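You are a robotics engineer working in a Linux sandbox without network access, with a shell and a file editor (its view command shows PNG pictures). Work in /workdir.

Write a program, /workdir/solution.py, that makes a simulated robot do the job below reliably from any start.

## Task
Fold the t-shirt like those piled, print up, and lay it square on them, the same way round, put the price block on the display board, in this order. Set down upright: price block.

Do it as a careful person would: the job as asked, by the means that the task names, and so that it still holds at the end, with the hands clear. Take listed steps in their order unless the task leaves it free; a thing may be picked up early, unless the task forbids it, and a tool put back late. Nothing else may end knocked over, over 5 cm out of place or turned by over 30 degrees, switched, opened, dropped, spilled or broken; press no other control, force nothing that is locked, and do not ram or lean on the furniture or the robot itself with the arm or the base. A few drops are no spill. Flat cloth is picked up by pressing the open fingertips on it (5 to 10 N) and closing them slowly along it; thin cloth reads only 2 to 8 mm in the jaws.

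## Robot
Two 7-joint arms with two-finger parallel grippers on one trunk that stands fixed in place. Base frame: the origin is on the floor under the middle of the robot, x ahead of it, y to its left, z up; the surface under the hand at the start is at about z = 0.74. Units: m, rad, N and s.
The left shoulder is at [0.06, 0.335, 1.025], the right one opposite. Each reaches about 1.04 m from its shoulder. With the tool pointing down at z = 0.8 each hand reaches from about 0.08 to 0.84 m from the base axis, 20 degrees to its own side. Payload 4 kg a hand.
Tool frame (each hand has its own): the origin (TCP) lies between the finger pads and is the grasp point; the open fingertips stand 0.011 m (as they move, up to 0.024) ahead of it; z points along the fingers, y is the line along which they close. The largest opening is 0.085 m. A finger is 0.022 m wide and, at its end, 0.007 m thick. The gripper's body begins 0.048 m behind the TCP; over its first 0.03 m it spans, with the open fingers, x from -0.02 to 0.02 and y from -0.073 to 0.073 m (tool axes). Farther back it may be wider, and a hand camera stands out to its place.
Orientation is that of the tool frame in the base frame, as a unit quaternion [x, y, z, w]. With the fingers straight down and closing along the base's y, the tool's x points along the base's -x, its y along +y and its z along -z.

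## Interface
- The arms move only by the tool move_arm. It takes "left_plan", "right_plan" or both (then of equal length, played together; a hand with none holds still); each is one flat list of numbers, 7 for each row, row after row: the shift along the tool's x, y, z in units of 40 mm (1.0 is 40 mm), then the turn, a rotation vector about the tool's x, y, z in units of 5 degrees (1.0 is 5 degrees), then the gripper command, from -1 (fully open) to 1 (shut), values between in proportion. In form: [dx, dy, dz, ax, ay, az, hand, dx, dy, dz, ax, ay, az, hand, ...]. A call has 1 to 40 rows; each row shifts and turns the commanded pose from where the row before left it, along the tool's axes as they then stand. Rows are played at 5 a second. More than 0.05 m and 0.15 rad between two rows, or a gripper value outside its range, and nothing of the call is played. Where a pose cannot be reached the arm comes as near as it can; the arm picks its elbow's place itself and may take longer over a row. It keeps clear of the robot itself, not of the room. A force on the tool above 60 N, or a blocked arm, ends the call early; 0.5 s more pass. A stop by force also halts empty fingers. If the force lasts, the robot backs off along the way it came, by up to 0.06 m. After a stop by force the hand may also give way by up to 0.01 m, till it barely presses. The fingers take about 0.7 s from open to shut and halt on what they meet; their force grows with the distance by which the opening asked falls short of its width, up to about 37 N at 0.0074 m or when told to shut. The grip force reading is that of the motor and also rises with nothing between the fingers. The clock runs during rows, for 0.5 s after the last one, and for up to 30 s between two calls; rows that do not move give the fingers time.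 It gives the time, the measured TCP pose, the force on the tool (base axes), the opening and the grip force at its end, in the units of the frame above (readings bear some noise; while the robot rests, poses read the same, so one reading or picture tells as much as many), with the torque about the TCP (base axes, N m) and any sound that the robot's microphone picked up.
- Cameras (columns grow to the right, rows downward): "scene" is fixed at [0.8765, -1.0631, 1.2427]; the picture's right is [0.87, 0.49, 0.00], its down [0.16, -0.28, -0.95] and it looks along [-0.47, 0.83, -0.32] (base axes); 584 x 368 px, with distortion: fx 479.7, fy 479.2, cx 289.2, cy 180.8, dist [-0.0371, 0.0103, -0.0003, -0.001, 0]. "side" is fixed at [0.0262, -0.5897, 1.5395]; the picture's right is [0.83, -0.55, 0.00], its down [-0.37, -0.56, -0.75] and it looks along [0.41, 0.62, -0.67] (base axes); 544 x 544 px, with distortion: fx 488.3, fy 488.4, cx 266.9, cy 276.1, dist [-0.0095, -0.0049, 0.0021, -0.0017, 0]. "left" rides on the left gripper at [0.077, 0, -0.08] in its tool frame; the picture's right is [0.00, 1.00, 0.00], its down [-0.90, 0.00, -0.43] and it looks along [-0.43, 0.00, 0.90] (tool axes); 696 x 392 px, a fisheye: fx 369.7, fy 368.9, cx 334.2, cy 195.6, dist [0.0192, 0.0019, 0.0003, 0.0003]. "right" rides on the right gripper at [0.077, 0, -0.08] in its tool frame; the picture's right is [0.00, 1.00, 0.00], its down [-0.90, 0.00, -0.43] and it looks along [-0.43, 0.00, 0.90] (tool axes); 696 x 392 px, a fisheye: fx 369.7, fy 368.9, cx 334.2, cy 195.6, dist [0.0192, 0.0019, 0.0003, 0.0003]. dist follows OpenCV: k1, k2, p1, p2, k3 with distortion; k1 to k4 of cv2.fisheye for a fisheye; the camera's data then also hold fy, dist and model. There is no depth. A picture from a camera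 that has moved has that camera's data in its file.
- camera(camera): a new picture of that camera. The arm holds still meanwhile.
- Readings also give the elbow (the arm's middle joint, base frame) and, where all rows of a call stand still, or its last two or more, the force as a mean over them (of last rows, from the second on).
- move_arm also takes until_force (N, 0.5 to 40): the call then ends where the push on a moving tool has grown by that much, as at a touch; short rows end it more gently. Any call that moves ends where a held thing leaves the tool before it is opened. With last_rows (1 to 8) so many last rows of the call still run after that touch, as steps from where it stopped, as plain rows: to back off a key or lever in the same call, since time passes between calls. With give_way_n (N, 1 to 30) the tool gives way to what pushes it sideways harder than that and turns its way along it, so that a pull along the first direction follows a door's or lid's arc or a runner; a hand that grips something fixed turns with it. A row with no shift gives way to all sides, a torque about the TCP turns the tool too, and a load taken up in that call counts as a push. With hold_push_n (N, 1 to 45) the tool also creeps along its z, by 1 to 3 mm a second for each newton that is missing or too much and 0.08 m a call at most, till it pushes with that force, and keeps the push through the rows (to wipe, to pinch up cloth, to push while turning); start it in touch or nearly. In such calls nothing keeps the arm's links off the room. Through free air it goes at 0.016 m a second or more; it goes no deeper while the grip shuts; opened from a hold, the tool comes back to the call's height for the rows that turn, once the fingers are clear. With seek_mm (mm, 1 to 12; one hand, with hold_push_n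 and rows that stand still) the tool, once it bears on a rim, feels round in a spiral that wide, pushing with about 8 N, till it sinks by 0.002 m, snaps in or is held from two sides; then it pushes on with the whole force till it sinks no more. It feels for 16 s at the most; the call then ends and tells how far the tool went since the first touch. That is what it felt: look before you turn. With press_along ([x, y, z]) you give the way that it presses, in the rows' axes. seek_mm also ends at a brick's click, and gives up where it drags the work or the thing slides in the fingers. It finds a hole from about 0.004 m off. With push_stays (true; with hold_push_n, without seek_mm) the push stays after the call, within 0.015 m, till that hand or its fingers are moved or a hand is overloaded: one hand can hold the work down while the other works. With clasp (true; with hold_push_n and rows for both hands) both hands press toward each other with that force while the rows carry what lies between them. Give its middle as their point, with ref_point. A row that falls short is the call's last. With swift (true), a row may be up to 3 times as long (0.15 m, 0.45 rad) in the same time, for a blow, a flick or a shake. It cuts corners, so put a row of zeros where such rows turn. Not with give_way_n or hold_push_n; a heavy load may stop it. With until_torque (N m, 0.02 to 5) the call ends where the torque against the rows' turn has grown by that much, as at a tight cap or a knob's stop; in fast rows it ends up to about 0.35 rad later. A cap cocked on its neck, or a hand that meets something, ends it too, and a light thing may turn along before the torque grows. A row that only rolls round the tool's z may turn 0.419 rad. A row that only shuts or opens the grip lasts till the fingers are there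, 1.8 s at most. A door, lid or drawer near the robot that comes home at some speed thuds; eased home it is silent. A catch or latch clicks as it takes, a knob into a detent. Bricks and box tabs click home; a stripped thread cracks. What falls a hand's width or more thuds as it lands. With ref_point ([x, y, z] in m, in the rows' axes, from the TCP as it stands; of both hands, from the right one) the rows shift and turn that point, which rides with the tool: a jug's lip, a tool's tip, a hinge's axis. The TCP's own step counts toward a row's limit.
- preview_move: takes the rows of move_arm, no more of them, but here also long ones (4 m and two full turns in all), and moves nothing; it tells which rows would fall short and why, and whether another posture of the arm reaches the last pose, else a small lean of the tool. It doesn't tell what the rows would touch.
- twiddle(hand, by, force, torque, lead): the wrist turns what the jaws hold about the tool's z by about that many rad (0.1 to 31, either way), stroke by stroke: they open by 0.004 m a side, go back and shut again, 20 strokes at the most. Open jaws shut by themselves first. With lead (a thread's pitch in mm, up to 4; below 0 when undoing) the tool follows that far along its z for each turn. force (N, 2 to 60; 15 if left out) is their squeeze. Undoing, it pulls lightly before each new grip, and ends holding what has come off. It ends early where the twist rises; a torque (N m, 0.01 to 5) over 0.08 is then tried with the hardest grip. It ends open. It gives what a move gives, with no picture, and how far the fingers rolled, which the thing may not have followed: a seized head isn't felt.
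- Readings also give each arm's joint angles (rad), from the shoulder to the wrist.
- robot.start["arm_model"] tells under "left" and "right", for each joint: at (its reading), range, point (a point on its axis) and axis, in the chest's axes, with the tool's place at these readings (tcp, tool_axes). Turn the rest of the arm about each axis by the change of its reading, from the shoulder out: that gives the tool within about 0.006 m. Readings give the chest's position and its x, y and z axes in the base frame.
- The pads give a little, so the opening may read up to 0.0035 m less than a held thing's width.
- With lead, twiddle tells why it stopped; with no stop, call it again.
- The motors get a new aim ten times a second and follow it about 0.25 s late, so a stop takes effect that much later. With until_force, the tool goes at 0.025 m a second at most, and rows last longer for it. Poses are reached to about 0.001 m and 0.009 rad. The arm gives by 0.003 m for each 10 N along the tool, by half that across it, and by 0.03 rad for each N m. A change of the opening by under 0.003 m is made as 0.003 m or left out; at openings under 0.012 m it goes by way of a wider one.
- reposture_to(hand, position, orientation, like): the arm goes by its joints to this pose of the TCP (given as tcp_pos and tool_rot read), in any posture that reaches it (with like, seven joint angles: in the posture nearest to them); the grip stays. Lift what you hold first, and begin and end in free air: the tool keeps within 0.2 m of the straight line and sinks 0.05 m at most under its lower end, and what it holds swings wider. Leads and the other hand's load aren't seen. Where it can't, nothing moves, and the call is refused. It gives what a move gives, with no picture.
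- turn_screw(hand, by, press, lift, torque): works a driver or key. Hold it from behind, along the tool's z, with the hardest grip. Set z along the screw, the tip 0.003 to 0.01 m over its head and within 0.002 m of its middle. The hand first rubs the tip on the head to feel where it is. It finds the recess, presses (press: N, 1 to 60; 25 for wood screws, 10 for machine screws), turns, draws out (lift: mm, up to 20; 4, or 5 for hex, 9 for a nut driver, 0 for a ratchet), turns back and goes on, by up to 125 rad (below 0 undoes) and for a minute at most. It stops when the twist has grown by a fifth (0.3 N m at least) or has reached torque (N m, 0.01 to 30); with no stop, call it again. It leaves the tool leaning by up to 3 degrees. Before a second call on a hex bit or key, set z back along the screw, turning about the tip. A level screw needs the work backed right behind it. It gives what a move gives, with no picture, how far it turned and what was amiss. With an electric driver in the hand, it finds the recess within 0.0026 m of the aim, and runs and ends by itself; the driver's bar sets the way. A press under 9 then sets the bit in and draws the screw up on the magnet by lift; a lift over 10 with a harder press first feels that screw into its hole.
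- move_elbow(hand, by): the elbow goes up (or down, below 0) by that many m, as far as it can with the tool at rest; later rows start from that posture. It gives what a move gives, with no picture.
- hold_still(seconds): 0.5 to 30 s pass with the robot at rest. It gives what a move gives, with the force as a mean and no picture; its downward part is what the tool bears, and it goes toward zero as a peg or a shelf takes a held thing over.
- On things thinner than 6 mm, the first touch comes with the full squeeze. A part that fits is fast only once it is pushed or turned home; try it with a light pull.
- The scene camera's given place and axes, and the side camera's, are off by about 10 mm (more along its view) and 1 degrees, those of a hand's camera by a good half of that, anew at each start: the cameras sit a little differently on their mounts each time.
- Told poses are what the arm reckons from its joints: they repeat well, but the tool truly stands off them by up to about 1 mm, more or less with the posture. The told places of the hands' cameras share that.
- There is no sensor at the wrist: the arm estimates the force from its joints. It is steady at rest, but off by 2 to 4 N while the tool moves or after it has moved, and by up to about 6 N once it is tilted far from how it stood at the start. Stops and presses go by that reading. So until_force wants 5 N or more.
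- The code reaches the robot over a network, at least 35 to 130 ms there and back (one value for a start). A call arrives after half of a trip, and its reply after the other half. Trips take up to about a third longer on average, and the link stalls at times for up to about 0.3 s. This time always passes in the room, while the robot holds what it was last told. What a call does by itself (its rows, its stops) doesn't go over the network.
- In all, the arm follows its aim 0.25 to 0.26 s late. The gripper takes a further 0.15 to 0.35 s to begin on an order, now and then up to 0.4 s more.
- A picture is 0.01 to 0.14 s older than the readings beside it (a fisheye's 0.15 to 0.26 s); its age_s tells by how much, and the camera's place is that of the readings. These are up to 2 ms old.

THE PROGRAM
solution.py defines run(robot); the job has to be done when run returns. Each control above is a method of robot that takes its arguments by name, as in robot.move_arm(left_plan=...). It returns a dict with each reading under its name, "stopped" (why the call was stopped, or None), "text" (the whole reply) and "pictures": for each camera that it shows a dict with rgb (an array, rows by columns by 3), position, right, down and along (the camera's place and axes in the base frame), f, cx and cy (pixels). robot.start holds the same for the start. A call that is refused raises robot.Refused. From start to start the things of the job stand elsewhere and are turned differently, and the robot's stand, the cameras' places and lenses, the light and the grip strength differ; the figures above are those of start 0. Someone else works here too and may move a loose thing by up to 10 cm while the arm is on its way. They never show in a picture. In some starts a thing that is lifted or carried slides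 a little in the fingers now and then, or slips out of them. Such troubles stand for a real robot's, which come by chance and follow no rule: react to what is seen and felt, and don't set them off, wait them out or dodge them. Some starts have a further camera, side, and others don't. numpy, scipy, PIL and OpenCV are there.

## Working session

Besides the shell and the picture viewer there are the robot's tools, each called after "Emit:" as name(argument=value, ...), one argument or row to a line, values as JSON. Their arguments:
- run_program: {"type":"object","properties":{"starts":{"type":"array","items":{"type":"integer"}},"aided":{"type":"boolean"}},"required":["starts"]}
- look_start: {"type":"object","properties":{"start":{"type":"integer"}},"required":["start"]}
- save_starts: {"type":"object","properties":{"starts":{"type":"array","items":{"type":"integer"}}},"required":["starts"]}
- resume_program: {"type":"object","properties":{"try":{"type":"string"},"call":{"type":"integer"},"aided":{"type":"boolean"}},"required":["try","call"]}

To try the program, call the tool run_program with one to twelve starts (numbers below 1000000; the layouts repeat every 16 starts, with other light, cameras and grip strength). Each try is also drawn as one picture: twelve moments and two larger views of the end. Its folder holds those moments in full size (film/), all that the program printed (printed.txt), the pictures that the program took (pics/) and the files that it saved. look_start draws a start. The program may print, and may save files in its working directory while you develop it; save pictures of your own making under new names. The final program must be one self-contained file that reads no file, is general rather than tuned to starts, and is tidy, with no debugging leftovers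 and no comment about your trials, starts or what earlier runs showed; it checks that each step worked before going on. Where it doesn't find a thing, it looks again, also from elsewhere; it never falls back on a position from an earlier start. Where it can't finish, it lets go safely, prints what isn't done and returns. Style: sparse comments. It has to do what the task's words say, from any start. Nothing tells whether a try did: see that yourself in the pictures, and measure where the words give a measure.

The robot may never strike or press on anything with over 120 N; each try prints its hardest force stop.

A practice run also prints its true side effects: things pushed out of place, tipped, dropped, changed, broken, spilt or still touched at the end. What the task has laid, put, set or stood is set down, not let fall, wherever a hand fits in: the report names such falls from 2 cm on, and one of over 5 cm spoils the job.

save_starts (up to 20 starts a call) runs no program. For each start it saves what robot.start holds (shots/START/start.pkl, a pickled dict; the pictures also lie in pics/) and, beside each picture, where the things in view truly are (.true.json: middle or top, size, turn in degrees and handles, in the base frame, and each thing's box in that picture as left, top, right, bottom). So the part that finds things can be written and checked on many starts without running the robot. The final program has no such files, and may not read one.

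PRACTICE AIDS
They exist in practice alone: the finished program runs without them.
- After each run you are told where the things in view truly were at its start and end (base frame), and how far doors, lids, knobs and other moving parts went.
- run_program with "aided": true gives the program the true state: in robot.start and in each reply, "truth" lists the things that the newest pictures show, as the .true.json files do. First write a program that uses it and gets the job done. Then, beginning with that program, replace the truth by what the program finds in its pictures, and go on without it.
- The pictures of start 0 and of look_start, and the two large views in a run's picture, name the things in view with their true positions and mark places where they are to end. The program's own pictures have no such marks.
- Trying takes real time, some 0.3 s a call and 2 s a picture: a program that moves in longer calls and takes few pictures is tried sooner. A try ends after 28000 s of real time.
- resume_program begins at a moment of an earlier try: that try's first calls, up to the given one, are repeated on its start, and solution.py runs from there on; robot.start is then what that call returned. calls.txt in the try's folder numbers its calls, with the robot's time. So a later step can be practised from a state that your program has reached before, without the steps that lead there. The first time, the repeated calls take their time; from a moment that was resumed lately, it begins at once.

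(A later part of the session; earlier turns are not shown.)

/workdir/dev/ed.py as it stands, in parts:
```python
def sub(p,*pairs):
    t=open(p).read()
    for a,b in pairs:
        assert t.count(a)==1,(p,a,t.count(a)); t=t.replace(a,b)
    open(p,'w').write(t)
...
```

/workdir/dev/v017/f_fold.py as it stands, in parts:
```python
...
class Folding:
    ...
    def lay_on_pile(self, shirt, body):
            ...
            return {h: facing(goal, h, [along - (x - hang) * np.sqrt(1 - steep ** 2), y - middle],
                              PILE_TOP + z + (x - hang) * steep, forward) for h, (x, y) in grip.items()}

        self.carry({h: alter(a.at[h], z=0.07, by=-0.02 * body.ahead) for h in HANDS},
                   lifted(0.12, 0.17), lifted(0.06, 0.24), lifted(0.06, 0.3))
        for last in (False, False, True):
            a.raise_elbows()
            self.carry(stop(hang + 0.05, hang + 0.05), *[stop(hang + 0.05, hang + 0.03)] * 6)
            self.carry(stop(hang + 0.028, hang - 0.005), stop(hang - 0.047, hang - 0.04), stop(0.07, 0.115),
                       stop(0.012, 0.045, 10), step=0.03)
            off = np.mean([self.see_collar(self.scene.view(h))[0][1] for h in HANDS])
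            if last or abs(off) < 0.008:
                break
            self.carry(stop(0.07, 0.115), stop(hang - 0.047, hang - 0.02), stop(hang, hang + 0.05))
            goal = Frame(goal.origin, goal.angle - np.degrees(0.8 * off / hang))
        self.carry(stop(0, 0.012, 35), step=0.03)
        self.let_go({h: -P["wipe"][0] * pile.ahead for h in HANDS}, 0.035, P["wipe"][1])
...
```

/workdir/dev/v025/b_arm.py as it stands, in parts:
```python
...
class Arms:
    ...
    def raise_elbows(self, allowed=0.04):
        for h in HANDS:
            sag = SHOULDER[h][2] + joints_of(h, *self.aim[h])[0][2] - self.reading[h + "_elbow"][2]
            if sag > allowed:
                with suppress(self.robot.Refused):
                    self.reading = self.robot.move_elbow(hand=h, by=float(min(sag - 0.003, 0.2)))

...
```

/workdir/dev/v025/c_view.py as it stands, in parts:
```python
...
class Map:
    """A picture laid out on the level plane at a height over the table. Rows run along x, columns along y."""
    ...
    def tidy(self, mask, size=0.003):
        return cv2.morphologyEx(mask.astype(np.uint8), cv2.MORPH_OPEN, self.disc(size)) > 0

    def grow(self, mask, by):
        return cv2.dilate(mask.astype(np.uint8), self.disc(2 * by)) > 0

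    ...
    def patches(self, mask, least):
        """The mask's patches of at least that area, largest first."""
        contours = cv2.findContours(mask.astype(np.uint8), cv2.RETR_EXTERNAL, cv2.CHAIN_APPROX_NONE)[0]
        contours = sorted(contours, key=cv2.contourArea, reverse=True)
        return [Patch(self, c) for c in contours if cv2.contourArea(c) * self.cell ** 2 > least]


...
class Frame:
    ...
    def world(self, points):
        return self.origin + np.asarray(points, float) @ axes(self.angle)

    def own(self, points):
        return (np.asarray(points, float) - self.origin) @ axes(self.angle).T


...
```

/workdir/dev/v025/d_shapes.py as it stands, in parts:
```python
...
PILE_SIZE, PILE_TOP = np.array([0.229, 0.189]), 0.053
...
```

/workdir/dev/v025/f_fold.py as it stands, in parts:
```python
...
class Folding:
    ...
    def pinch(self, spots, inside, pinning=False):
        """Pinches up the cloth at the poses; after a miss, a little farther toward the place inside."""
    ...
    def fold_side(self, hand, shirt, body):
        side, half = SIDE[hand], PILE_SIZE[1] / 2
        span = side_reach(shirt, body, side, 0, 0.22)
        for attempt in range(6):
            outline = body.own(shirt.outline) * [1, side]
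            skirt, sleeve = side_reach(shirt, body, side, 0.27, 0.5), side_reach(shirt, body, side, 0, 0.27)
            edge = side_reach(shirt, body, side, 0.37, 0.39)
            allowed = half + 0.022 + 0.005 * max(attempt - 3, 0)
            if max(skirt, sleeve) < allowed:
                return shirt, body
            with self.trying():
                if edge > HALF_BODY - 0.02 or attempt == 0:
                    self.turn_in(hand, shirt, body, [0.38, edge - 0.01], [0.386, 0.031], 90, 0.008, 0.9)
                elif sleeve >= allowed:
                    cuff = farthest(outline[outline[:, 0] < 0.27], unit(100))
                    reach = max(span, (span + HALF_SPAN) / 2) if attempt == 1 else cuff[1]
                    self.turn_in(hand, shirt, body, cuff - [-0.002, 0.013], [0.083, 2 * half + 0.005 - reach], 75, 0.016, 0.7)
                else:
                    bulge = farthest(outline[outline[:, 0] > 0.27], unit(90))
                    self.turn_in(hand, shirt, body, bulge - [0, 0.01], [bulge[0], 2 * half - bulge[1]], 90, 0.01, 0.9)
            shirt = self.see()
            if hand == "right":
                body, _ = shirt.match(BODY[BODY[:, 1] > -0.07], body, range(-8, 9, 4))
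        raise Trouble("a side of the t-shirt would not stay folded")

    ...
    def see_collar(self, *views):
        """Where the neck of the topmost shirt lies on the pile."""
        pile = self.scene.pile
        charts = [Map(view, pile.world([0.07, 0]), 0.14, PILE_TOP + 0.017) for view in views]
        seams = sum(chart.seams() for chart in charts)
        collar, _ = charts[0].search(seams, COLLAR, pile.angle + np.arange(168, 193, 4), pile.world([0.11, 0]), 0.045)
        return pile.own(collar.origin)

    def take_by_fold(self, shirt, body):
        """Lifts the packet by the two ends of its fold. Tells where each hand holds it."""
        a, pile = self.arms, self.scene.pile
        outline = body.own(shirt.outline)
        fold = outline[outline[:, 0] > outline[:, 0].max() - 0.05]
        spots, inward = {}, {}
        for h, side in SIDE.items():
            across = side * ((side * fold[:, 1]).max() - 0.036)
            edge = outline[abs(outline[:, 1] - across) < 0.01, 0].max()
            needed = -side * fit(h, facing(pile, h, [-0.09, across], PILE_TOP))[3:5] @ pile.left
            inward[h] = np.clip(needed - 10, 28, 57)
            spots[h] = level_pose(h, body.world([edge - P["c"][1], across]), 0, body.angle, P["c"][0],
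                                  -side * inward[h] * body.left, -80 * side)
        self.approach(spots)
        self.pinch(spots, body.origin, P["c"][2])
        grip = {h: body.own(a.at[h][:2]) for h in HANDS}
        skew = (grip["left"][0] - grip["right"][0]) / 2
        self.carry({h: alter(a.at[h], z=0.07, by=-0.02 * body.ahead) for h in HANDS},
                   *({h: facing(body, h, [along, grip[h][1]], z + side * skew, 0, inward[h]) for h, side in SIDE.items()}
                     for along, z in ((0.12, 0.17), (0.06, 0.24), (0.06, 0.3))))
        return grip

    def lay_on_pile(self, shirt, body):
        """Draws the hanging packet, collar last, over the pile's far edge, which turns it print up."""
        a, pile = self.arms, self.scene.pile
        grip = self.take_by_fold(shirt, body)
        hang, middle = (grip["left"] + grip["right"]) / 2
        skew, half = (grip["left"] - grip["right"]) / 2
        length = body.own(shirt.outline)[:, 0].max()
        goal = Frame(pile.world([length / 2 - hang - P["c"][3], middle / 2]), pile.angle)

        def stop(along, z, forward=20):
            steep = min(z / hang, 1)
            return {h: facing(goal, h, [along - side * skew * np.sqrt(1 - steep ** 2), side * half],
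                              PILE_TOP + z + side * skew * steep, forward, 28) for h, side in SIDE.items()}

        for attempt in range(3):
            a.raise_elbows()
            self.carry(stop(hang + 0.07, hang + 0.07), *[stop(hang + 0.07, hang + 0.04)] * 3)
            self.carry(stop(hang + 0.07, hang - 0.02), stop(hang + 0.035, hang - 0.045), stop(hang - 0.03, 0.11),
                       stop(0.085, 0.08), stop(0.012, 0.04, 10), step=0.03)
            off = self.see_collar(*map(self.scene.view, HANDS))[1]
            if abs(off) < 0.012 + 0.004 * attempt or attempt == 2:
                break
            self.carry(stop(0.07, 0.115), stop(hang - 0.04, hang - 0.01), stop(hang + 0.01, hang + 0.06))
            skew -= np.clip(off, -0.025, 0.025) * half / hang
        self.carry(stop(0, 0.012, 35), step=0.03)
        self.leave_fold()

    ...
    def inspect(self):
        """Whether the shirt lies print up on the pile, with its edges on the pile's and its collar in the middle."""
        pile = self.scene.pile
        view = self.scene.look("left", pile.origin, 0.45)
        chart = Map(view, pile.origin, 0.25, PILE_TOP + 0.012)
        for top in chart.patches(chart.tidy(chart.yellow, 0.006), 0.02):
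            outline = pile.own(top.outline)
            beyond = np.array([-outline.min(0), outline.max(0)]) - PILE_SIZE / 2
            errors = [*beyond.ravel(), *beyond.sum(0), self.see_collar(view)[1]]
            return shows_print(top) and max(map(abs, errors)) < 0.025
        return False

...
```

```bash
cd /workdir && cat src/c_view.py src/d_shapes.py src/e_scene.py src/g_block.py; cat dev/dbg.py dev/all.sh dev/ed.py
```

```text
# ---------------------------------------------------------------- pictures

def finger_outline():
    """Points on the open pads' outline as a hand camera sees it, in the tool frame."""
    corners = np.array([[10.5, 43.8, 8.3], [10.5, 41.3, 8.3], [-8.2, 41.3, 8.3], [-8.2, 41.3, -20]]) / 1000
    line = np.concatenate([np.linspace(a, b, 7)[1:-1] for a, b in zip(corners, corners[1:])])
    return np.concatenate([line, line * [1, -1, 1]])


def sample(image, uv):
    return map_coordinates(image, [uv[..., 1], uv[..., 0]], order=1, mode="nearest")


def signed_distance(mask):
    mask = mask.astype(np.uint8)
    outside, inside = (cv2.distanceTransform(m, cv2.DIST_L2, 5) for m in (1 - mask, mask))
    return cv2.GaussianBlur(outside - inside + mask - 0.5, (0, 0), 0.8)


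class View:
    """A hand camera's picture. mount: the camera's shift and turn on its mount, in its own axes."""

    def __init__(self, pic, mount=None):
        self.pic = pic
        self.rgb = np.asarray(pic["rgb"], np.uint8)
        self.remount(np.zeros(6) if mount is None else mount)

    def remount(self, mount):
        told = np.array([self.pic[k] for k in ("right", "down", "along")], float).T
        self.origin = np.array(self.pic["position"], float) + told @ mount[:3]
        self.axes = told @ Rot.from_rotvec(mount[3:]).as_matrix()

    def project(self, points):
        d = (np.asarray(points, float) - self.origin) @ self.axes
        r = np.hypot(d[..., 0], d[..., 1]) + 1e-9
        t = np.arctan2(r, d[..., 2])
        scale = t * np.polyval([*self.pic["dist"][::-1], 1], t * t) / r
        return np.stack([self.pic["cx"] + self.pic["f"] * d[..., 0] * scale,
                         self.pic["cy"] + self.pic["fy"] * d[..., 1] * scale], -1)

    def target(self):
        """The place on the table in the middle of the picture."""
        return self.origin[:2] + self.axes[:2, 2] * (TABLE - self.origin[2]) / self.axes[2, 2]

    def find_mount(self, tcp, tool):
        """The mounting error that puts the open fingers where the picture shows them."""
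        value = cv2.GaussianBlur(self.rgb.max(2).astype(np.float32), (0, 0), 0.7)
        dark = value < np.maximum(0.6 * cv2.dilate(value, np.ones((7, 7))), 0.45 * np.median(value))
        _, labels = cv2.connectedComponents(cv2.morphologyEx(dark.astype(np.uint8), cv2.MORPH_OPEN, np.ones((5, 5))))
        distance = signed_distance(np.isin(labels, labels[-1][labels[-1] > 0]))
        points = tcp + finger_outline() @ tool.T
        spread = np.array([0.003, 0.003, 0.008, 0.006, 0.006, 0.006])

        def misfit(x):
            self.remount(x * spread)
            return np.concatenate([sample(distance, self.project(points)), x])

        fits = [least_squares(misfit, [x, y, 0, 0, 0, 0], loss="soft_l1", diff_step=1e-3)
                for x in (-1.5, 0.01, 1.5) for y in (-1, 1)]
        return min(fits, key=lambda f: f.cost).x * spread

    def colours(self):
        """The picture with the table made grey, at brightness 1."""
        rgb = self.rgb.astype(np.float32)
        flat = rgb[::3, ::3].reshape(-1, 3)
        grey = flat[(flat.min(1) > 0.68 * flat.max(1)) & (flat.max(1) > 60)]
        return rgb / (np.median(grey, 0) if len(grey) > 200 else np.float32(128))


class Map:
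    """A picture laid out on the level plane at a height over the table. Rows run along x, columns along y."""

    def __init__(self, view, middle, reach, height, cell=0.0015):
        self.view, self.cell, self.height = view, cell, height
        self.corner = np.asarray(middle, float) - reach
        steps = np.arange(0, 2 * reach, cell)
        self.xy = self.corner + np.stack(np.meshgrid(steps, steps, indexing="ij"), -1)
        uv = view.project(np.dstack([self.xy, np.full(self.xy.shape[:2], TABLE + height)])).astype(np.float32)
        self.rgb = cv2.remap(view.colours(), uv[..., 0], uv[..., 1], cv2.INTER_LINEAR)
        r, g, b = cv2.split(cv2.GaussianBlur(self.rgb, (0, 0), 0.001 / cell) + 0.01)
        self.warmth = 1 - b / np.minimum(r, 1.25 * g)
        self.red = np.minimum(r - g, r - 2 * g + b) > 0.06 + 0.16 * r
        self.print = self.tidy((b > 1.35 * r) & (b > 0.5))
        self.cloth = self.tidy((self.warmth > 0.36) & (r > 0.15) & (g > 0.5 * r))
        self.yellow = self.cloth & (self.warmth > 0.52)
        self.hidden = self.grow(self.tidy((np.maximum(r, b) < 0.4) & ~self.cloth, 0.008), 0.008)

    def disc(self, size):
        n = 2 * int(round(size / self.cell / 2)) + 1
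        return cv2.getStructuringElement(cv2.MORPH_ELLIPSE, (n, n))

    def tidy(self, mask, size=0.003):
        return cv2.morphologyEx(mask.astype(np.uint8), cv2.MORPH_OPEN, self.disc(size)) > 0

    def grow(self, mask, by):
        return cv2.dilate(mask.astype(np.uint8), self.disc(2 * by)) > 0

    def read(self, layer, points):
        return sample(layer.astype(np.float32, copy=False), ((points - self.corner) / self.cell)[..., ::-1])

    def seams(self):
        """How much darker than its surroundings the cloth is."""
        light = self.rgb[..., 0] + self.rgb[..., 1] + 0.01
        fine, coarse = (cv2.GaussianBlur(light, (0, 0), s / self.cell) for s in (0.001, 0.004))
        dark = np.clip(1 - fine / coarse, 0, 0.12) * self.cloth * ~self.hidden
        return cv2.GaussianBlur(dark, (0, 0), 0.002 / self.cell)

    def search(self, layer, model, angles, middle, radius):
        """The frame near the middle in which the model's points read most from the layer, and what they read."""
        layer = layer.astype(np.float32)
        allowed = np.linalg.norm(self.xy - middle, axis=2) < radius
        half = int(np.linalg.norm(model, axis=1).max() / self.cell) + 2
        found = []
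        for angle in angles:
            kernel = np.zeros((2 * half + 1, 2 * half + 1), np.float32)
            np.add.at(kernel, tuple(np.round(model @ axes(angle) / self.cell).astype(int).T + half), 1)
            score = cv2.filter2D(layer, -1, kernel, borderType=cv2.BORDER_CONSTANT) * allowed
            found.append((score.max(), angle, *self.xy.reshape(-1, 2)[score.argmax()]))
        _, angle, *origin = max(found)

        def frame(d):
            return Frame(origin + d[:2] * 0.002, angle + d[2])

        best = minimize(lambda d: -self.read(layer, frame(d).world(model)).mean(), np.zeros(3), method="Nelder-Mead",
                        bounds=[(-5, 5)] * 3, options={"initial_simplex": np.eye(4, 3), "xatol": 0.1})
        return frame(best.x), -best.fun

    def patches(self, mask, least):
        """The mask's patches of at least that area, largest first."""
        contours = cv2.findContours(mask.astype(np.uint8), cv2.RETR_EXTERNAL, cv2.CHAIN_APPROX_NONE)[0]
        contours = sorted(contours, key=cv2.contourArea, reverse=True)
        return [Patch(self, c) for c in contours if cv2.contourArea(c) * self.cell ** 2 > least]


class Patch:
    def __init__(self, chart, contour):
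        self.map = chart
        self.mask = cv2.drawContours(np.zeros(chart.xy.shape[:2], np.uint8), [contour], 0, 1, -1) > 0
        self.outline = chart.corner + contour[:, 0, ::-1] * chart.cell
        self.area = self.mask.sum() * chart.cell ** 2
        self.middle = chart.xy[self.mask].mean(0)
        self.distance = signed_distance(self.mask) * chart.cell
        self.unseen = float(np.mean(chart.read(chart.hidden, self.outline)))

    def beyond(self, points):
        """How far points lie outside of the patch."""
        return self.map.read(self.distance, points)

    def corners(self):
        """The outline's square corners: the tip and the directions of the two edges that leave it."""
        n = int(0.02 / self.map.cell)
        line = self.outline
        before, after = np.roll(line, n, 0) - line, np.roll(line, -n, 0) - line
        sharp = (before * after).sum(1) / (np.linalg.norm(before, axis=1) * np.linalg.norm(after, axis=1) + 1e-9)
        sharp[self.beyond(line + (before + after) / 2) > 0] = -1
        found = []
        while sharp.max() > -0.42:
            i = sharp.argmax()
            sharp[np.arange(i - n, i + n + 1) % len(line)] = -1
            edges = [line[(i + way * n) % len(line)] - line[(i + way * (n // 4)) % len(line)] for way in (-1, 1)]
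            found.append((line[i], *map(azim, edges)))
        return found

    def match(self, model, guess, turns=range(-24, 25, 4)):
        """The frame that lays the model's points on the outline, and the share of them that then lie on it."""
        near = np.where(self.map.hidden, 0.5, 1 / (1 + (self.distance / 0.005) ** 2))
        frame, _ = self.map.search(near, model, guess.angle + np.array(turns), guess.origin, 0.08)
        return frame, float(np.mean(abs(self.beyond(frame.world(model))) < 0.008))


class Frame:
    """A place and a direction on the table. Its own points are (along, to the left)."""

    def __init__(self, origin, angle):
        self.origin, self.angle = np.array(origin, float), float(angle)
        self.ahead, self.left = axes(angle)

    def world(self, points):
        return self.origin + np.asarray(points, float) @ axes(self.angle)

    def own(self, points):
        return (np.asarray(points, float) - self.origin) @ axes(self.angle).T


def both_sides(*lines, spacing=0.006):
    """Points along the lines and along their mirror images."""
    points = np.concatenate([np.linspace(a, b, int(norm(np.subtract(b, a)) / spacing) + 2)[:-1]
                             for line in lines for a, b in zip(line, line[1:])])
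    return np.concatenate([points, points * [1, -1]])


def farthest(points, direction):
    reach = points @ direction
    return points[reach > reach.max() - 0.002].mean(0)


# ---------------------------------------------------------------- the things
# The shirt's cut, from the back of the neck: (toward the hem, to the side).
LENGTH, HALF_BODY, HALF_SPAN = 0.42, 0.158, 0.24
NECK, ARMHOLE = (-0.002, 0.063), (0.033, 0.138)
BODY = both_sides([(-0.002, 0), (-0.008, 0.05), NECK, ARMHOLE], [(0.2, HALF_BODY), (LENGTH, HALF_BODY), (LENGTH, 0)])
HEM = both_sides([(-0.14, HALF_BODY), (0, HALF_BODY), (0, 0)])
COLLAR = both_sides([(0.06 * np.cos(t), 0.062 * np.sin(t)) for t in np.linspace(0, np.pi / 2, 12)])

BOARD_SIZE, BOARD_TOP = np.array([0.34, 0.23]), 0.012
PILE_SIZE, PILE_TOP = np.array([0.229, 0.189]), 0.053
PILE = both_sides([(-0.11, 0), (-0.11, 0.075), (-0.1, 0.083), (0.085, 0.09), (0.1, 0.06), (0.095, 0)])
BLOCK = np.array([0.03, 0.056, 0.036])


def rectangle(size):
    a, b = np.array(size) / 2
    return both_sides([(-a, 0), (-a, b), (a, b), (a, 0)])


def fit_box(patch, size):
    """The frame of the box whose top lies in the map's plane and that shows as the patch, and the misfit."""
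    eye = patch.map.view.origin
    over = eye[2] - TABLE - patch.map.height
    ways = np.array([unit(a) for a in range(0, 360, 10)]).T
    seen = (patch.outline @ ways).max(0)
    corners = size[:2] / 2 * np.array([[1, 1], [1, -1], [-1, 1], [-1, -1]])

    def misfit(x):
        top = Frame(x[:2], np.degrees(x[2])).world(corners)
        foot = eye[:2] + (top - eye[:2]) * over / (over + size[2])
        least, most = (top @ ways).max(0), (np.concatenate([top, foot]) @ ways).max(0)
        return 900 * (np.clip(seen, least, most) - seen) + 100 * (most - seen)

    best = min((least_squares(misfit, [*patch.middle, turn]) for turn in (-1, -0.3, 0.3, 1)), key=lambda f: f.cost)
    return Frame(best.x[:2], wrap(np.degrees(best.x[2]), 90)), float(np.sqrt(np.mean(best.fun ** 2))) / 1000


# ---------------------------------------------------------------- looking round

def looking_down(xy, height):
    """The pose that has the camera straight over the place."""
    return pose(np.array(xy) - [0.031, 0], height - 0.115, (25, 0), 0, OPEN)


class Scene:
    """Where things are. The bench is the free stretch of table beside the board, where the shirt is folded."""

    def __init__(self, robot, arms):
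        self.robot, self.arms = robot, arms
        self.mount = {h: View(robot.start["pictures"][h]).find_mount(*arms.tcp(h)) for h in HANDS}
        self.bench = Frame([0.4, 0], 0)
        self.board = self.pile = None

    def view(self, hand):
        return View(self.robot.camera(camera=hand)["pictures"][hand], self.mount[hand])

    def parked(self, hand):
        return pose(self.bench.origin + [0.12, SIDE[hand] * 0.46], 0.22, (0, -10 * SIDE[hand]), 0, 0.035)

    def look(self, hand, xy, height):
        self.arms.hurry({hand: [looking_down(xy, height)] * 2, OTHER[hand]: [self.parked(OTHER[hand])]})
        self.arms.untwist()
        view = self.view(hand)
        self.arms.raise_elbows()
        return view

    def looks(self, hand, xy, height):
        """Pictures from straight over a place and then, as long as more are asked for, from round it."""
        yield self.look(hand, xy, height)
        for aside in ([0, 0.15], [0, -0.15], [-0.12, 0]):
            yield self.look(hand, xy + aside, 0.52)

    def overviews(self):
        """The pictures from the start and then, as long as more are asked for, others from along the table."""
        yield [View(self.robot.start["pictures"][h], self.mount[h]) for h in HANDS]
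        for y in (0.3, 0.05, 0.55):
            yield [self.look(h, [0.52, SIDE[h] * y], 0.52) for h in HANDS]

    def survey(self):
        """Finds the pile, chooses the bench and tells where the loose shirt lies."""
        piles, heaps = [], []
        for views in self.overviews():
            for view in views:
                chart = Map(view, view.target(), 0.4, 0.03, 0.003)
                for patch in chart.patches(chart.yellow, 0.008):
                    rim = (patch.distance > 0.009) & (patch.distance < 0.03) & ~chart.hidden
                    on_wood = np.mean(chart.warmth[rim] > 0.2) > 0.2
                    (piles if on_wood else heaps).append(patch)
            if piles and heaps:
                break
        else:
            raise Trouble("the t-shirt or its pile is not to be seen")
        pile, heap = (max(found, key=lambda p: p.area).middle for found in (piles, heaps))
        self.bench = Frame([0.4, (pile[1] + heap[1]) / 2], 0)
        self.see_pile(pile)
        y = min(self.board.world(rectangle(BOARD_SIZE))[:, 1].min() - 0.3, max(0, heap[1] + 0.15))
        turn = np.clip(-45 * y, -8, 13)
        self.bench = Frame([max(self.board.origin[0] - 0.225, 0.39), y - 0.15 * unit(turn)[1]], turn)
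        return heap

    def see_board(self, view, near):
        """Takes the board's place from the picture. False if it doesn't show it."""
        chart = Map(view, near, 0.3, BOARD_TOP)
        for patch in chart.patches(chart.tidy(chart.warmth > 0.2) & ~chart.hidden, 0.03):
            board, share = patch.match(rectangle(BOARD_SIZE), Frame(patch.middle, 0), range(-40, 41, 4))
            if share > 0.55:
                self.board = board
                return True
        return False

    def see_pile(self, near):
        for view in self.looks("left", near - [0.05, 0], 0.42):
            if self.see_board(view, near):
                chart = Map(view, near, 0.25, PILE_TOP - 0.005)
                for patch in chart.patches(chart.tidy(chart.yellow, 0.01), 0.02):
                    self.pile, share = patch.match(PILE, Frame(patch.middle, self.board.angle))
                    if share > 0.6:
                        return
        raise Trouble("the pile is not to be seen")

    def see_shirt(self, near, height, level=0.005):
        for attempt, view in enumerate(self.looks("left" if near[1] > 0.05 else "right", near, height)):
            chart = Map(view, near, 0.45, level)
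            beside = (abs(self.board.own(chart.xy)) > BOARD_SIZE / 2 + 0.012).any(-1)
            cloth = chart.cloth | chart.grow(chart.print & chart.grow(chart.cloth, 0.03), 0.005)
            for patch in chart.patches(cloth & beside & (chart.xy[..., 1] < self.board.origin[1]), 0.01):
                if patch.unseen < 0.05 * (1 + attempt):
                    return patch
        raise Trouble("the t-shirt is not to be seen")


# ---------------------------------------------------------------- the price block

class Pricing:
    def __init__(self, scene):
        self.scene, self.arms = scene, scene.arms
        board = scene.board
        free = (-BOARD_SIZE[0] / 2, board.own(scene.pile.origin)[0] - PILE_SIZE[0] / 2 - 0.01)
        self.goal = Frame(board.world([np.mean(free), 0]), board.angle)

    def on_board(self, xy):
        return (abs(self.scene.board.own(xy)) < BOARD_SIZE / 2).all()

    def spot(self, view, near, reach):
        """The block's frame and whether it stands upright; None if the picture doesn't show it."""
        chart = Map(view, near, reach, BLOCK[2], 0.002)
        for rough in chart.patches(chart.red, 0.0008):
            close = Map(view, rough.middle, 0.08, BLOCK[2] + BOARD_TOP * self.on_board(rough.middle), 0.001)
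            for patch in close.patches(close.red, 0.0008):
                block, misfit = fit_box(patch, BLOCK)
                if misfit < 0.006:
                    return block, misfit < fit_box(patch, BLOCK[::-1])[1] + 0.0003
        return None

    def find(self):
        near = self.scene.board.world([-0.08, 0.06])
        for view in self.scene.looks("left", near, 0.38):
            found = self.scene.see_board(view, near) and self.spot(view, near, 0.4)
            if found:
                return found
        raise Trouble("the price block is not to be seen")

    def move(self, block):
        a, goal = self.arms, self.goal
        squeezed, lean = BLOCK[1] - 0.012, 0

        def hand_at(frame, z, opening, tilt=None):
            return pose(frame.origin, z + 0.007, (lean if tilt is None else tilt) * frame.ahead, frame.angle, opening)

        def check_grip():
            if abs(a.width("left") - BLOCK[1]) > 0.006:
                raise Trouble("the price block is not in the fingers")

        for _ in range(5):
            lean = min((8, 4, 0, -4, -8, 16, 24),
                       key=lambda t: max(0, *(max(strain("left", hand_at(f, 0, BLOCK[1], t))) for f in (block, goal))))
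            floor = BOARD_TOP * self.on_board(block.origin)
            clear = alter(a.at["left"], z=max(a.at["left"][2], 0.13))
            a.go({"left": [clear, hand_at(block, 0.12, OPEN)] + [hand_at(block, floor + 0.045, OPEN)] * 2})
            found = self.spot(self.scene.view("left"), block.origin, 0.2)
            if not found:
                raise Trouble("the price block has been moved")
            before, block = block, found[0]
            if norm(before.origin - block.origin) < 0.012:
                break
        a.go({"left": [hand_at(block, floor + z, 0.075) for z in (0.045, 0)] + [hand_at(block, floor, squeezed)] * 4}, 0.02)
        check_grip()
        along, across = goal.own(block.origin)
        aside = np.sign(across) * max(abs(across), 0.18)
        round_pile = [[along, aside], [-0.004, aside]] if along > 0.015 else []
        way = [block, *(Frame(goal.world(p), goal.angle) for p in round_pile), goal]
        a.go({"left": [hand_at(f, BOARD_TOP + 0.02, squeezed) for f in way]}, 0.025)
        check_grip()
        a.feel("left", hand_at(goal, BOARD_TOP - 0.004, squeezed), 6)

    def let_go(self):
        s = alter(self.arms.at["left"], opening=0.078)
        self.arms.go({"left": [s, s, s, alter(s, up=0.04), alter(s, z=max(s[2] + 0.04, 0.17))]}, 0.03)

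    def run(self):
        for tries_left in range(5, -1, -1):
            block, upright = self.find()
            if self.on_board(block.world(rectangle(BLOCK[:2]))) and norm(block.origin - self.goal.origin) < 0.02:
                if not upright:
                    raise Trouble("the price block has fallen over")
                return
            if tries_left:
                with suppress(Trouble):
                    self.move(block)
                self.let_go()
        raise Trouble("the price block would not stay in the fingers")


def run(robot):
    to_do = ["fold the t-shirt and lay it on the pile", "put the price block on the display board"]
    scene = Scene(robot, Arms(robot))
    folding = Folding(scene)
    try:
        folding.run()
        to_do.pop(0)
        Pricing(scene).run()
    except (Trouble, robot.Refused) as trouble:
        with suppress(Trouble, robot.Refused):
            folding.put_down()
        print(f"Not done: {'; '.join(to_do)} ({trouble}).")

import time as _time, traceback as _tb
_T0 = _time.time()
TRUTH = {}; _SEEN = set(); _N = [0]
def start_id(robot):
    return min(IDS, key=lambda s: np.linalg.norm(np.array(IDS[s]) - robot.start["left_tcp_pos"]))
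def _s(x):
    if isinstance(x, (np.ndarray, float)): return str(np.round(x, 3).tolist())
    if isinstance(x, Frame): return f"{_s(x.origin)} {x.angle:.1f}"
    if isinstance(x, (tuple, list)): return " ".join(_s(v) for v in x)
    if isinstance(x, (str, int, bool, np.bool_, dict)): return str(x)
    return ""
def print(*a):
    with open("log.txt", "a") as f: f.write(_s(a) + "\n")
def log(arms, tag):
    s = arms.reading
    print(f"{tag} t={s['t']:.0f} real={_time.time()-_T0:.0f}", *[f"| {h[0]} at={np.round(arms.at[h][:3],3).tolist()} w={arms.width(h)*1000:.1f} F={s[h+'_ft_force']} o={np.round(arms.at[h][3:6]).astype(int).tolist()}" for h in HANDS if arms.at[h][6] < 0.02 or tag == "block"])
def _wrap(owner, name, after=None, args=False):
    f = owner[name] if isinstance(owner, dict) else getattr(owner, name, None)
    if f is None: return
    def g(*a, **k):
        if args: print(">" + name, "#%d" % _N[0], a)
        try: r = f(*a, **k)
        except Trouble as e:
            print("Trouble in", name, str(e)); raise
        if after: after(a, r)
        elif r is not None: print(name, r, "#%d" % _N[0])
        return r
    if isinstance(owner, dict): owner[name] = g
    else: setattr(owner, name, g)
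_wrap(Scene, "see_pile", lambda a, r: print("board", a[0].board, "pile", a[0].pile))
_wrap(Scene, "survey", lambda a, r: print("bench", a[0].bench))
_wrap(Patch, "match")
_wrap(Scene, "see_shirt", lambda a, r: print("shirt", r.unseen))
for _n in ("flat_frame", "strip_frame"): _wrap(globals(), _n)
for _n in ("pinch", "carry"): _wrap(Folding, _n, lambda a, r, n=_n: log(a[0].arms, n))
for _c in (Folding, Pricing):
    for _n in list(vars(_c)):
        if _n[0] != "_" and _n not in ("pinch", "carry", "see", "approach", "let_go", "trying", "on_board", "hand_at", "check_grip"): _wrap(_c, _n, args=_n.startswith(("lay", "turn", "fold", "move", "shake", "put", "stand")))
_wrap(Arms, "go", lambda a, r: None)
_wrap(Arms, "feel", lambda a, r: log(a[0], "block"))
class Spy:
    def __init__(self, robot):
        self._r = robot; self.start = robot.start; self.Refused = robot.Refused; self._note(robot.start)
    def _note(self, r):
        for t in r.get("truth", []):
            if "centre" in t: TRUTH[t["name"]] = t
    def __getattr__(self, name):
        def call(**kw):
            _N[0] += 1
            r = getattr(self._r, name)(**kw)
            self._note(r)
            if name == "camera":
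                t = TRUTH.get("yellow t-shirt")
                print("   pic", _N[0], kw["camera"], *(["truth", str(t["own_corners"]), str(t["neck"]), t["lies_open"], t["top_z"]] if t else []))
            elif name != "preview_move":
                extra = [l for l in r["text"].split("\n") if l and not l.startswith(("t:", "left_", "right_", "chest", "left joints", "right joints", "stops so far"))]
                extra = [l for l in extra if not (l.startswith("hardest") and l in _SEEN)]; _SEEN.update(extra)
                if extra: print("   !!", _N[0], extra, str(r["left_joint angles"]), str(r["right_joint angles"]))
            return r
        return call
_run = run
def run(robot):
    try:
        spy = Spy(robot)
        _run(spy)
        spy.camera(camera="scene")
        print("END real", int(_time.time() - _T0))
    except Exception:
        print(_tb.format_exc())
cd /workdir; dev/ev.sh $1 "Trouble in (go|pinch|carry|run|lay|fold|spr)" 70 | tr '\n' ' ' | sed 's/== /\n/g' | awk 'NF>1' | cut -c1-400; python3 dev/fin.py $1 4 & python3 dev/stages.py $1 0.002 & python3 dev/tab.py $1; wait
def sub(p,*pairs):
    t=open(p).read()
    for a,b in pairs:
        assert t.count(a)==1,(p,a,t.count(a)); t=t.replace(a,b)
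    open(p,'w').write(t)
def between(p,a,b,new):
    t=open(p).read(); assert t.count(a)==1,(a,t.count(a)); i=t.index(a); j=t.index(b,i+1) if b else len(t)
    open(p,'w').write(t[:i]+new+t[j:])
```

View /workdir/start0/pics/000_side.png

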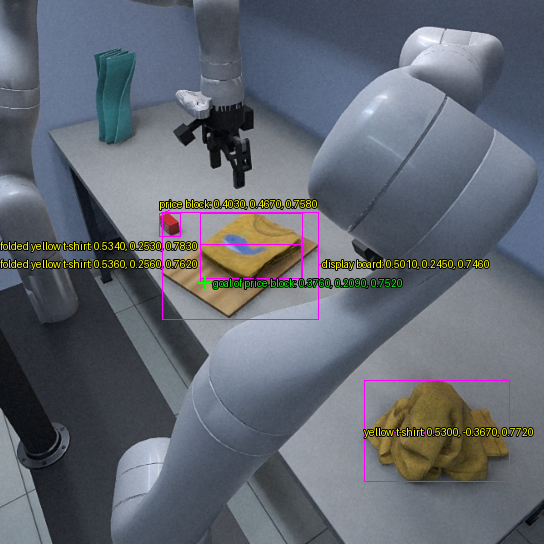

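```bash
cd /workdir && cat > /tmp/e.py <<'E'
import sys; sys.path.insert(0,'dev')
from ed import *
p='src/f_fold.py'
sub(p,
('[0.386, 0.031]','[0.386, 0.03]'),
('2 * half + 0.005 - reach','2 * half + 0.013 - reach'),
('''body.world([edge - P["c"][1], across]), 0, body.angle, P["c"][0],''','''body.world([edge - 0.016, across]), 0, body.angle, 0.046,'''),
('self.pinch(spots, body.origin, P["c"][2])','self.pinch(spots, body.origin)'),
('hang - P["c"][3]','hang - 0.005'),
('''        for top in chart.patches(chart.tidy(chart.yellow, 0.006), 0.02):
''','''        for top in chart.patches(chart.tidy(chart.yellow | chart.print_on_cloth(), 0.006), 0.02):
'''),
('''        pile = self.scene.pile
        charts = [Map(view, pile.world([0.07, 0]), 0.14, PILE_TOP + 0.017) for view in views]
''','''        pile = self.scene.pile
        aside = [abs(pile.own(view.origin[:2])[1]) for view in views]
        charts = [Map(view, pile.world([0.07, 0]), 0.14, PILE_TOP + 0.017)
                  for view, off in zip(views, aside) if off <= max(min(aside), 0.06)]
'''),
('''        for attempt in range(3):
            a.raise_elbows()
''','''        shifted = 0
        for attempt in range(3):
            a.raise_elbows()
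'''),
('''            if abs(off) < 0.012 + 0.004 * attempt or attempt == 2:
                break
''','''            shift = np.clip(shifted - off, -0.025, 0.025) - shifted
            if abs(shift) < 0.012 + 0.004 * attempt or attempt == 2:
                break
'''),
('''            skew -= np.clip(off, -0.025, 0.025) * half / hang
''','''            shifted += shift
            skew += 0.8 * shift * half / hang
            goal.origin += shift / 4 * pile.left
'''),
)
sub('src/c_view.py',('''    def read(self, layer, points):''','''    def print_on_cloth(self):
        return self.grow(self.print & self.grow(self.cloth, 0.03), 0.005)

    def read(self, layer, points):'''))
sub('src/e_scene.py',('chart.cloth | chart.grow(chart.print & chart.grow(chart.cloth, 0.03), 0.005)','chart.cloth | chart.print_on_cloth()'))
E
python3 /tmp/e.py && : > dev/var.py && dev/build.sh && python3 dev/fake.py 33 | tail -2; cat dev/tab.py | head -60
```

```text
END real 4

exec(open('/workdir/dev/off.py').read())
from multiprocessing import Pool
def one(R):
  out=[R.split('start')[1]]
  try:
    E=events(R); sc=scene_of(R); p=sc.pile
    out+=['h%dt%d'%(sum(e[0]=='>lay_by_hem' for e in E),sum(e[0]=='>turn_in' for e in E))]
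    e=[e for e in E if e[0]=='>fold_in_half'][-1]; b=frames(e[2])[0]; st=see(sc,e[1]['any'],0.008)
    i=[j for j,e in enumerate(E) if e[0]=='>lay_on_pile'][-1]; sh=see(sc,E[i][1]['any'],0.012); b=at_neck(sh,b); s1=b.own(sh.outline)
    out+=['hemW',mm(sum(side_reach(st,b,s,0.38,0.41) for s in(1,-1))),'L',[mm(s1[abs(s1[:,1]-y)<0.01,0].max()) for y in(0.055,-0.055)],'W',[mm(sum(side_reach(sh,b,s,x-0.02,x+0.02) for s in(1,-1))) for x in(0.06,0.18)]]
    out+=['w',*['/'.join(re.findall(r'w=(\S+)',e[2])) for e in E[i:] if e[0]=='pinch'],'/'.join(re.findall(r'w=(\S+)',[e for e in E[i:] if e[0]=='carry'][-1][2]))]
    out+=['col',*[mm(eval(re.search(r'\[.*?\]',e[2]).group(0))) for e in E[i:] if e[0]=='see_collar']]
    ch=Map(view(final_pic(R)),p.origin,0.25,PILE_TOP+0.012)
    pa=ch.patches(ch.tidy(ch.yellow,0.006),0.02)[0]; o=p.own(pa.outline)
    out+=['box',mm(o.min(0)),mm(o.max(0)),mm(np.ptp(o,axis=0)),round(pa.area/np.ptp(o,axis=0).prod(),2),[e[2].split()[1][0] for e in E if e[0]=='inspect']]
  except Exception as x: out.append(repr(x)[:60])
  return ' '.join(str(x).replace(' ','').replace("'","") for x in out)
print('\n'.join(Pool(6).map(one,sum((runs(a) for a in sys.argv[1:]),[]))))
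```

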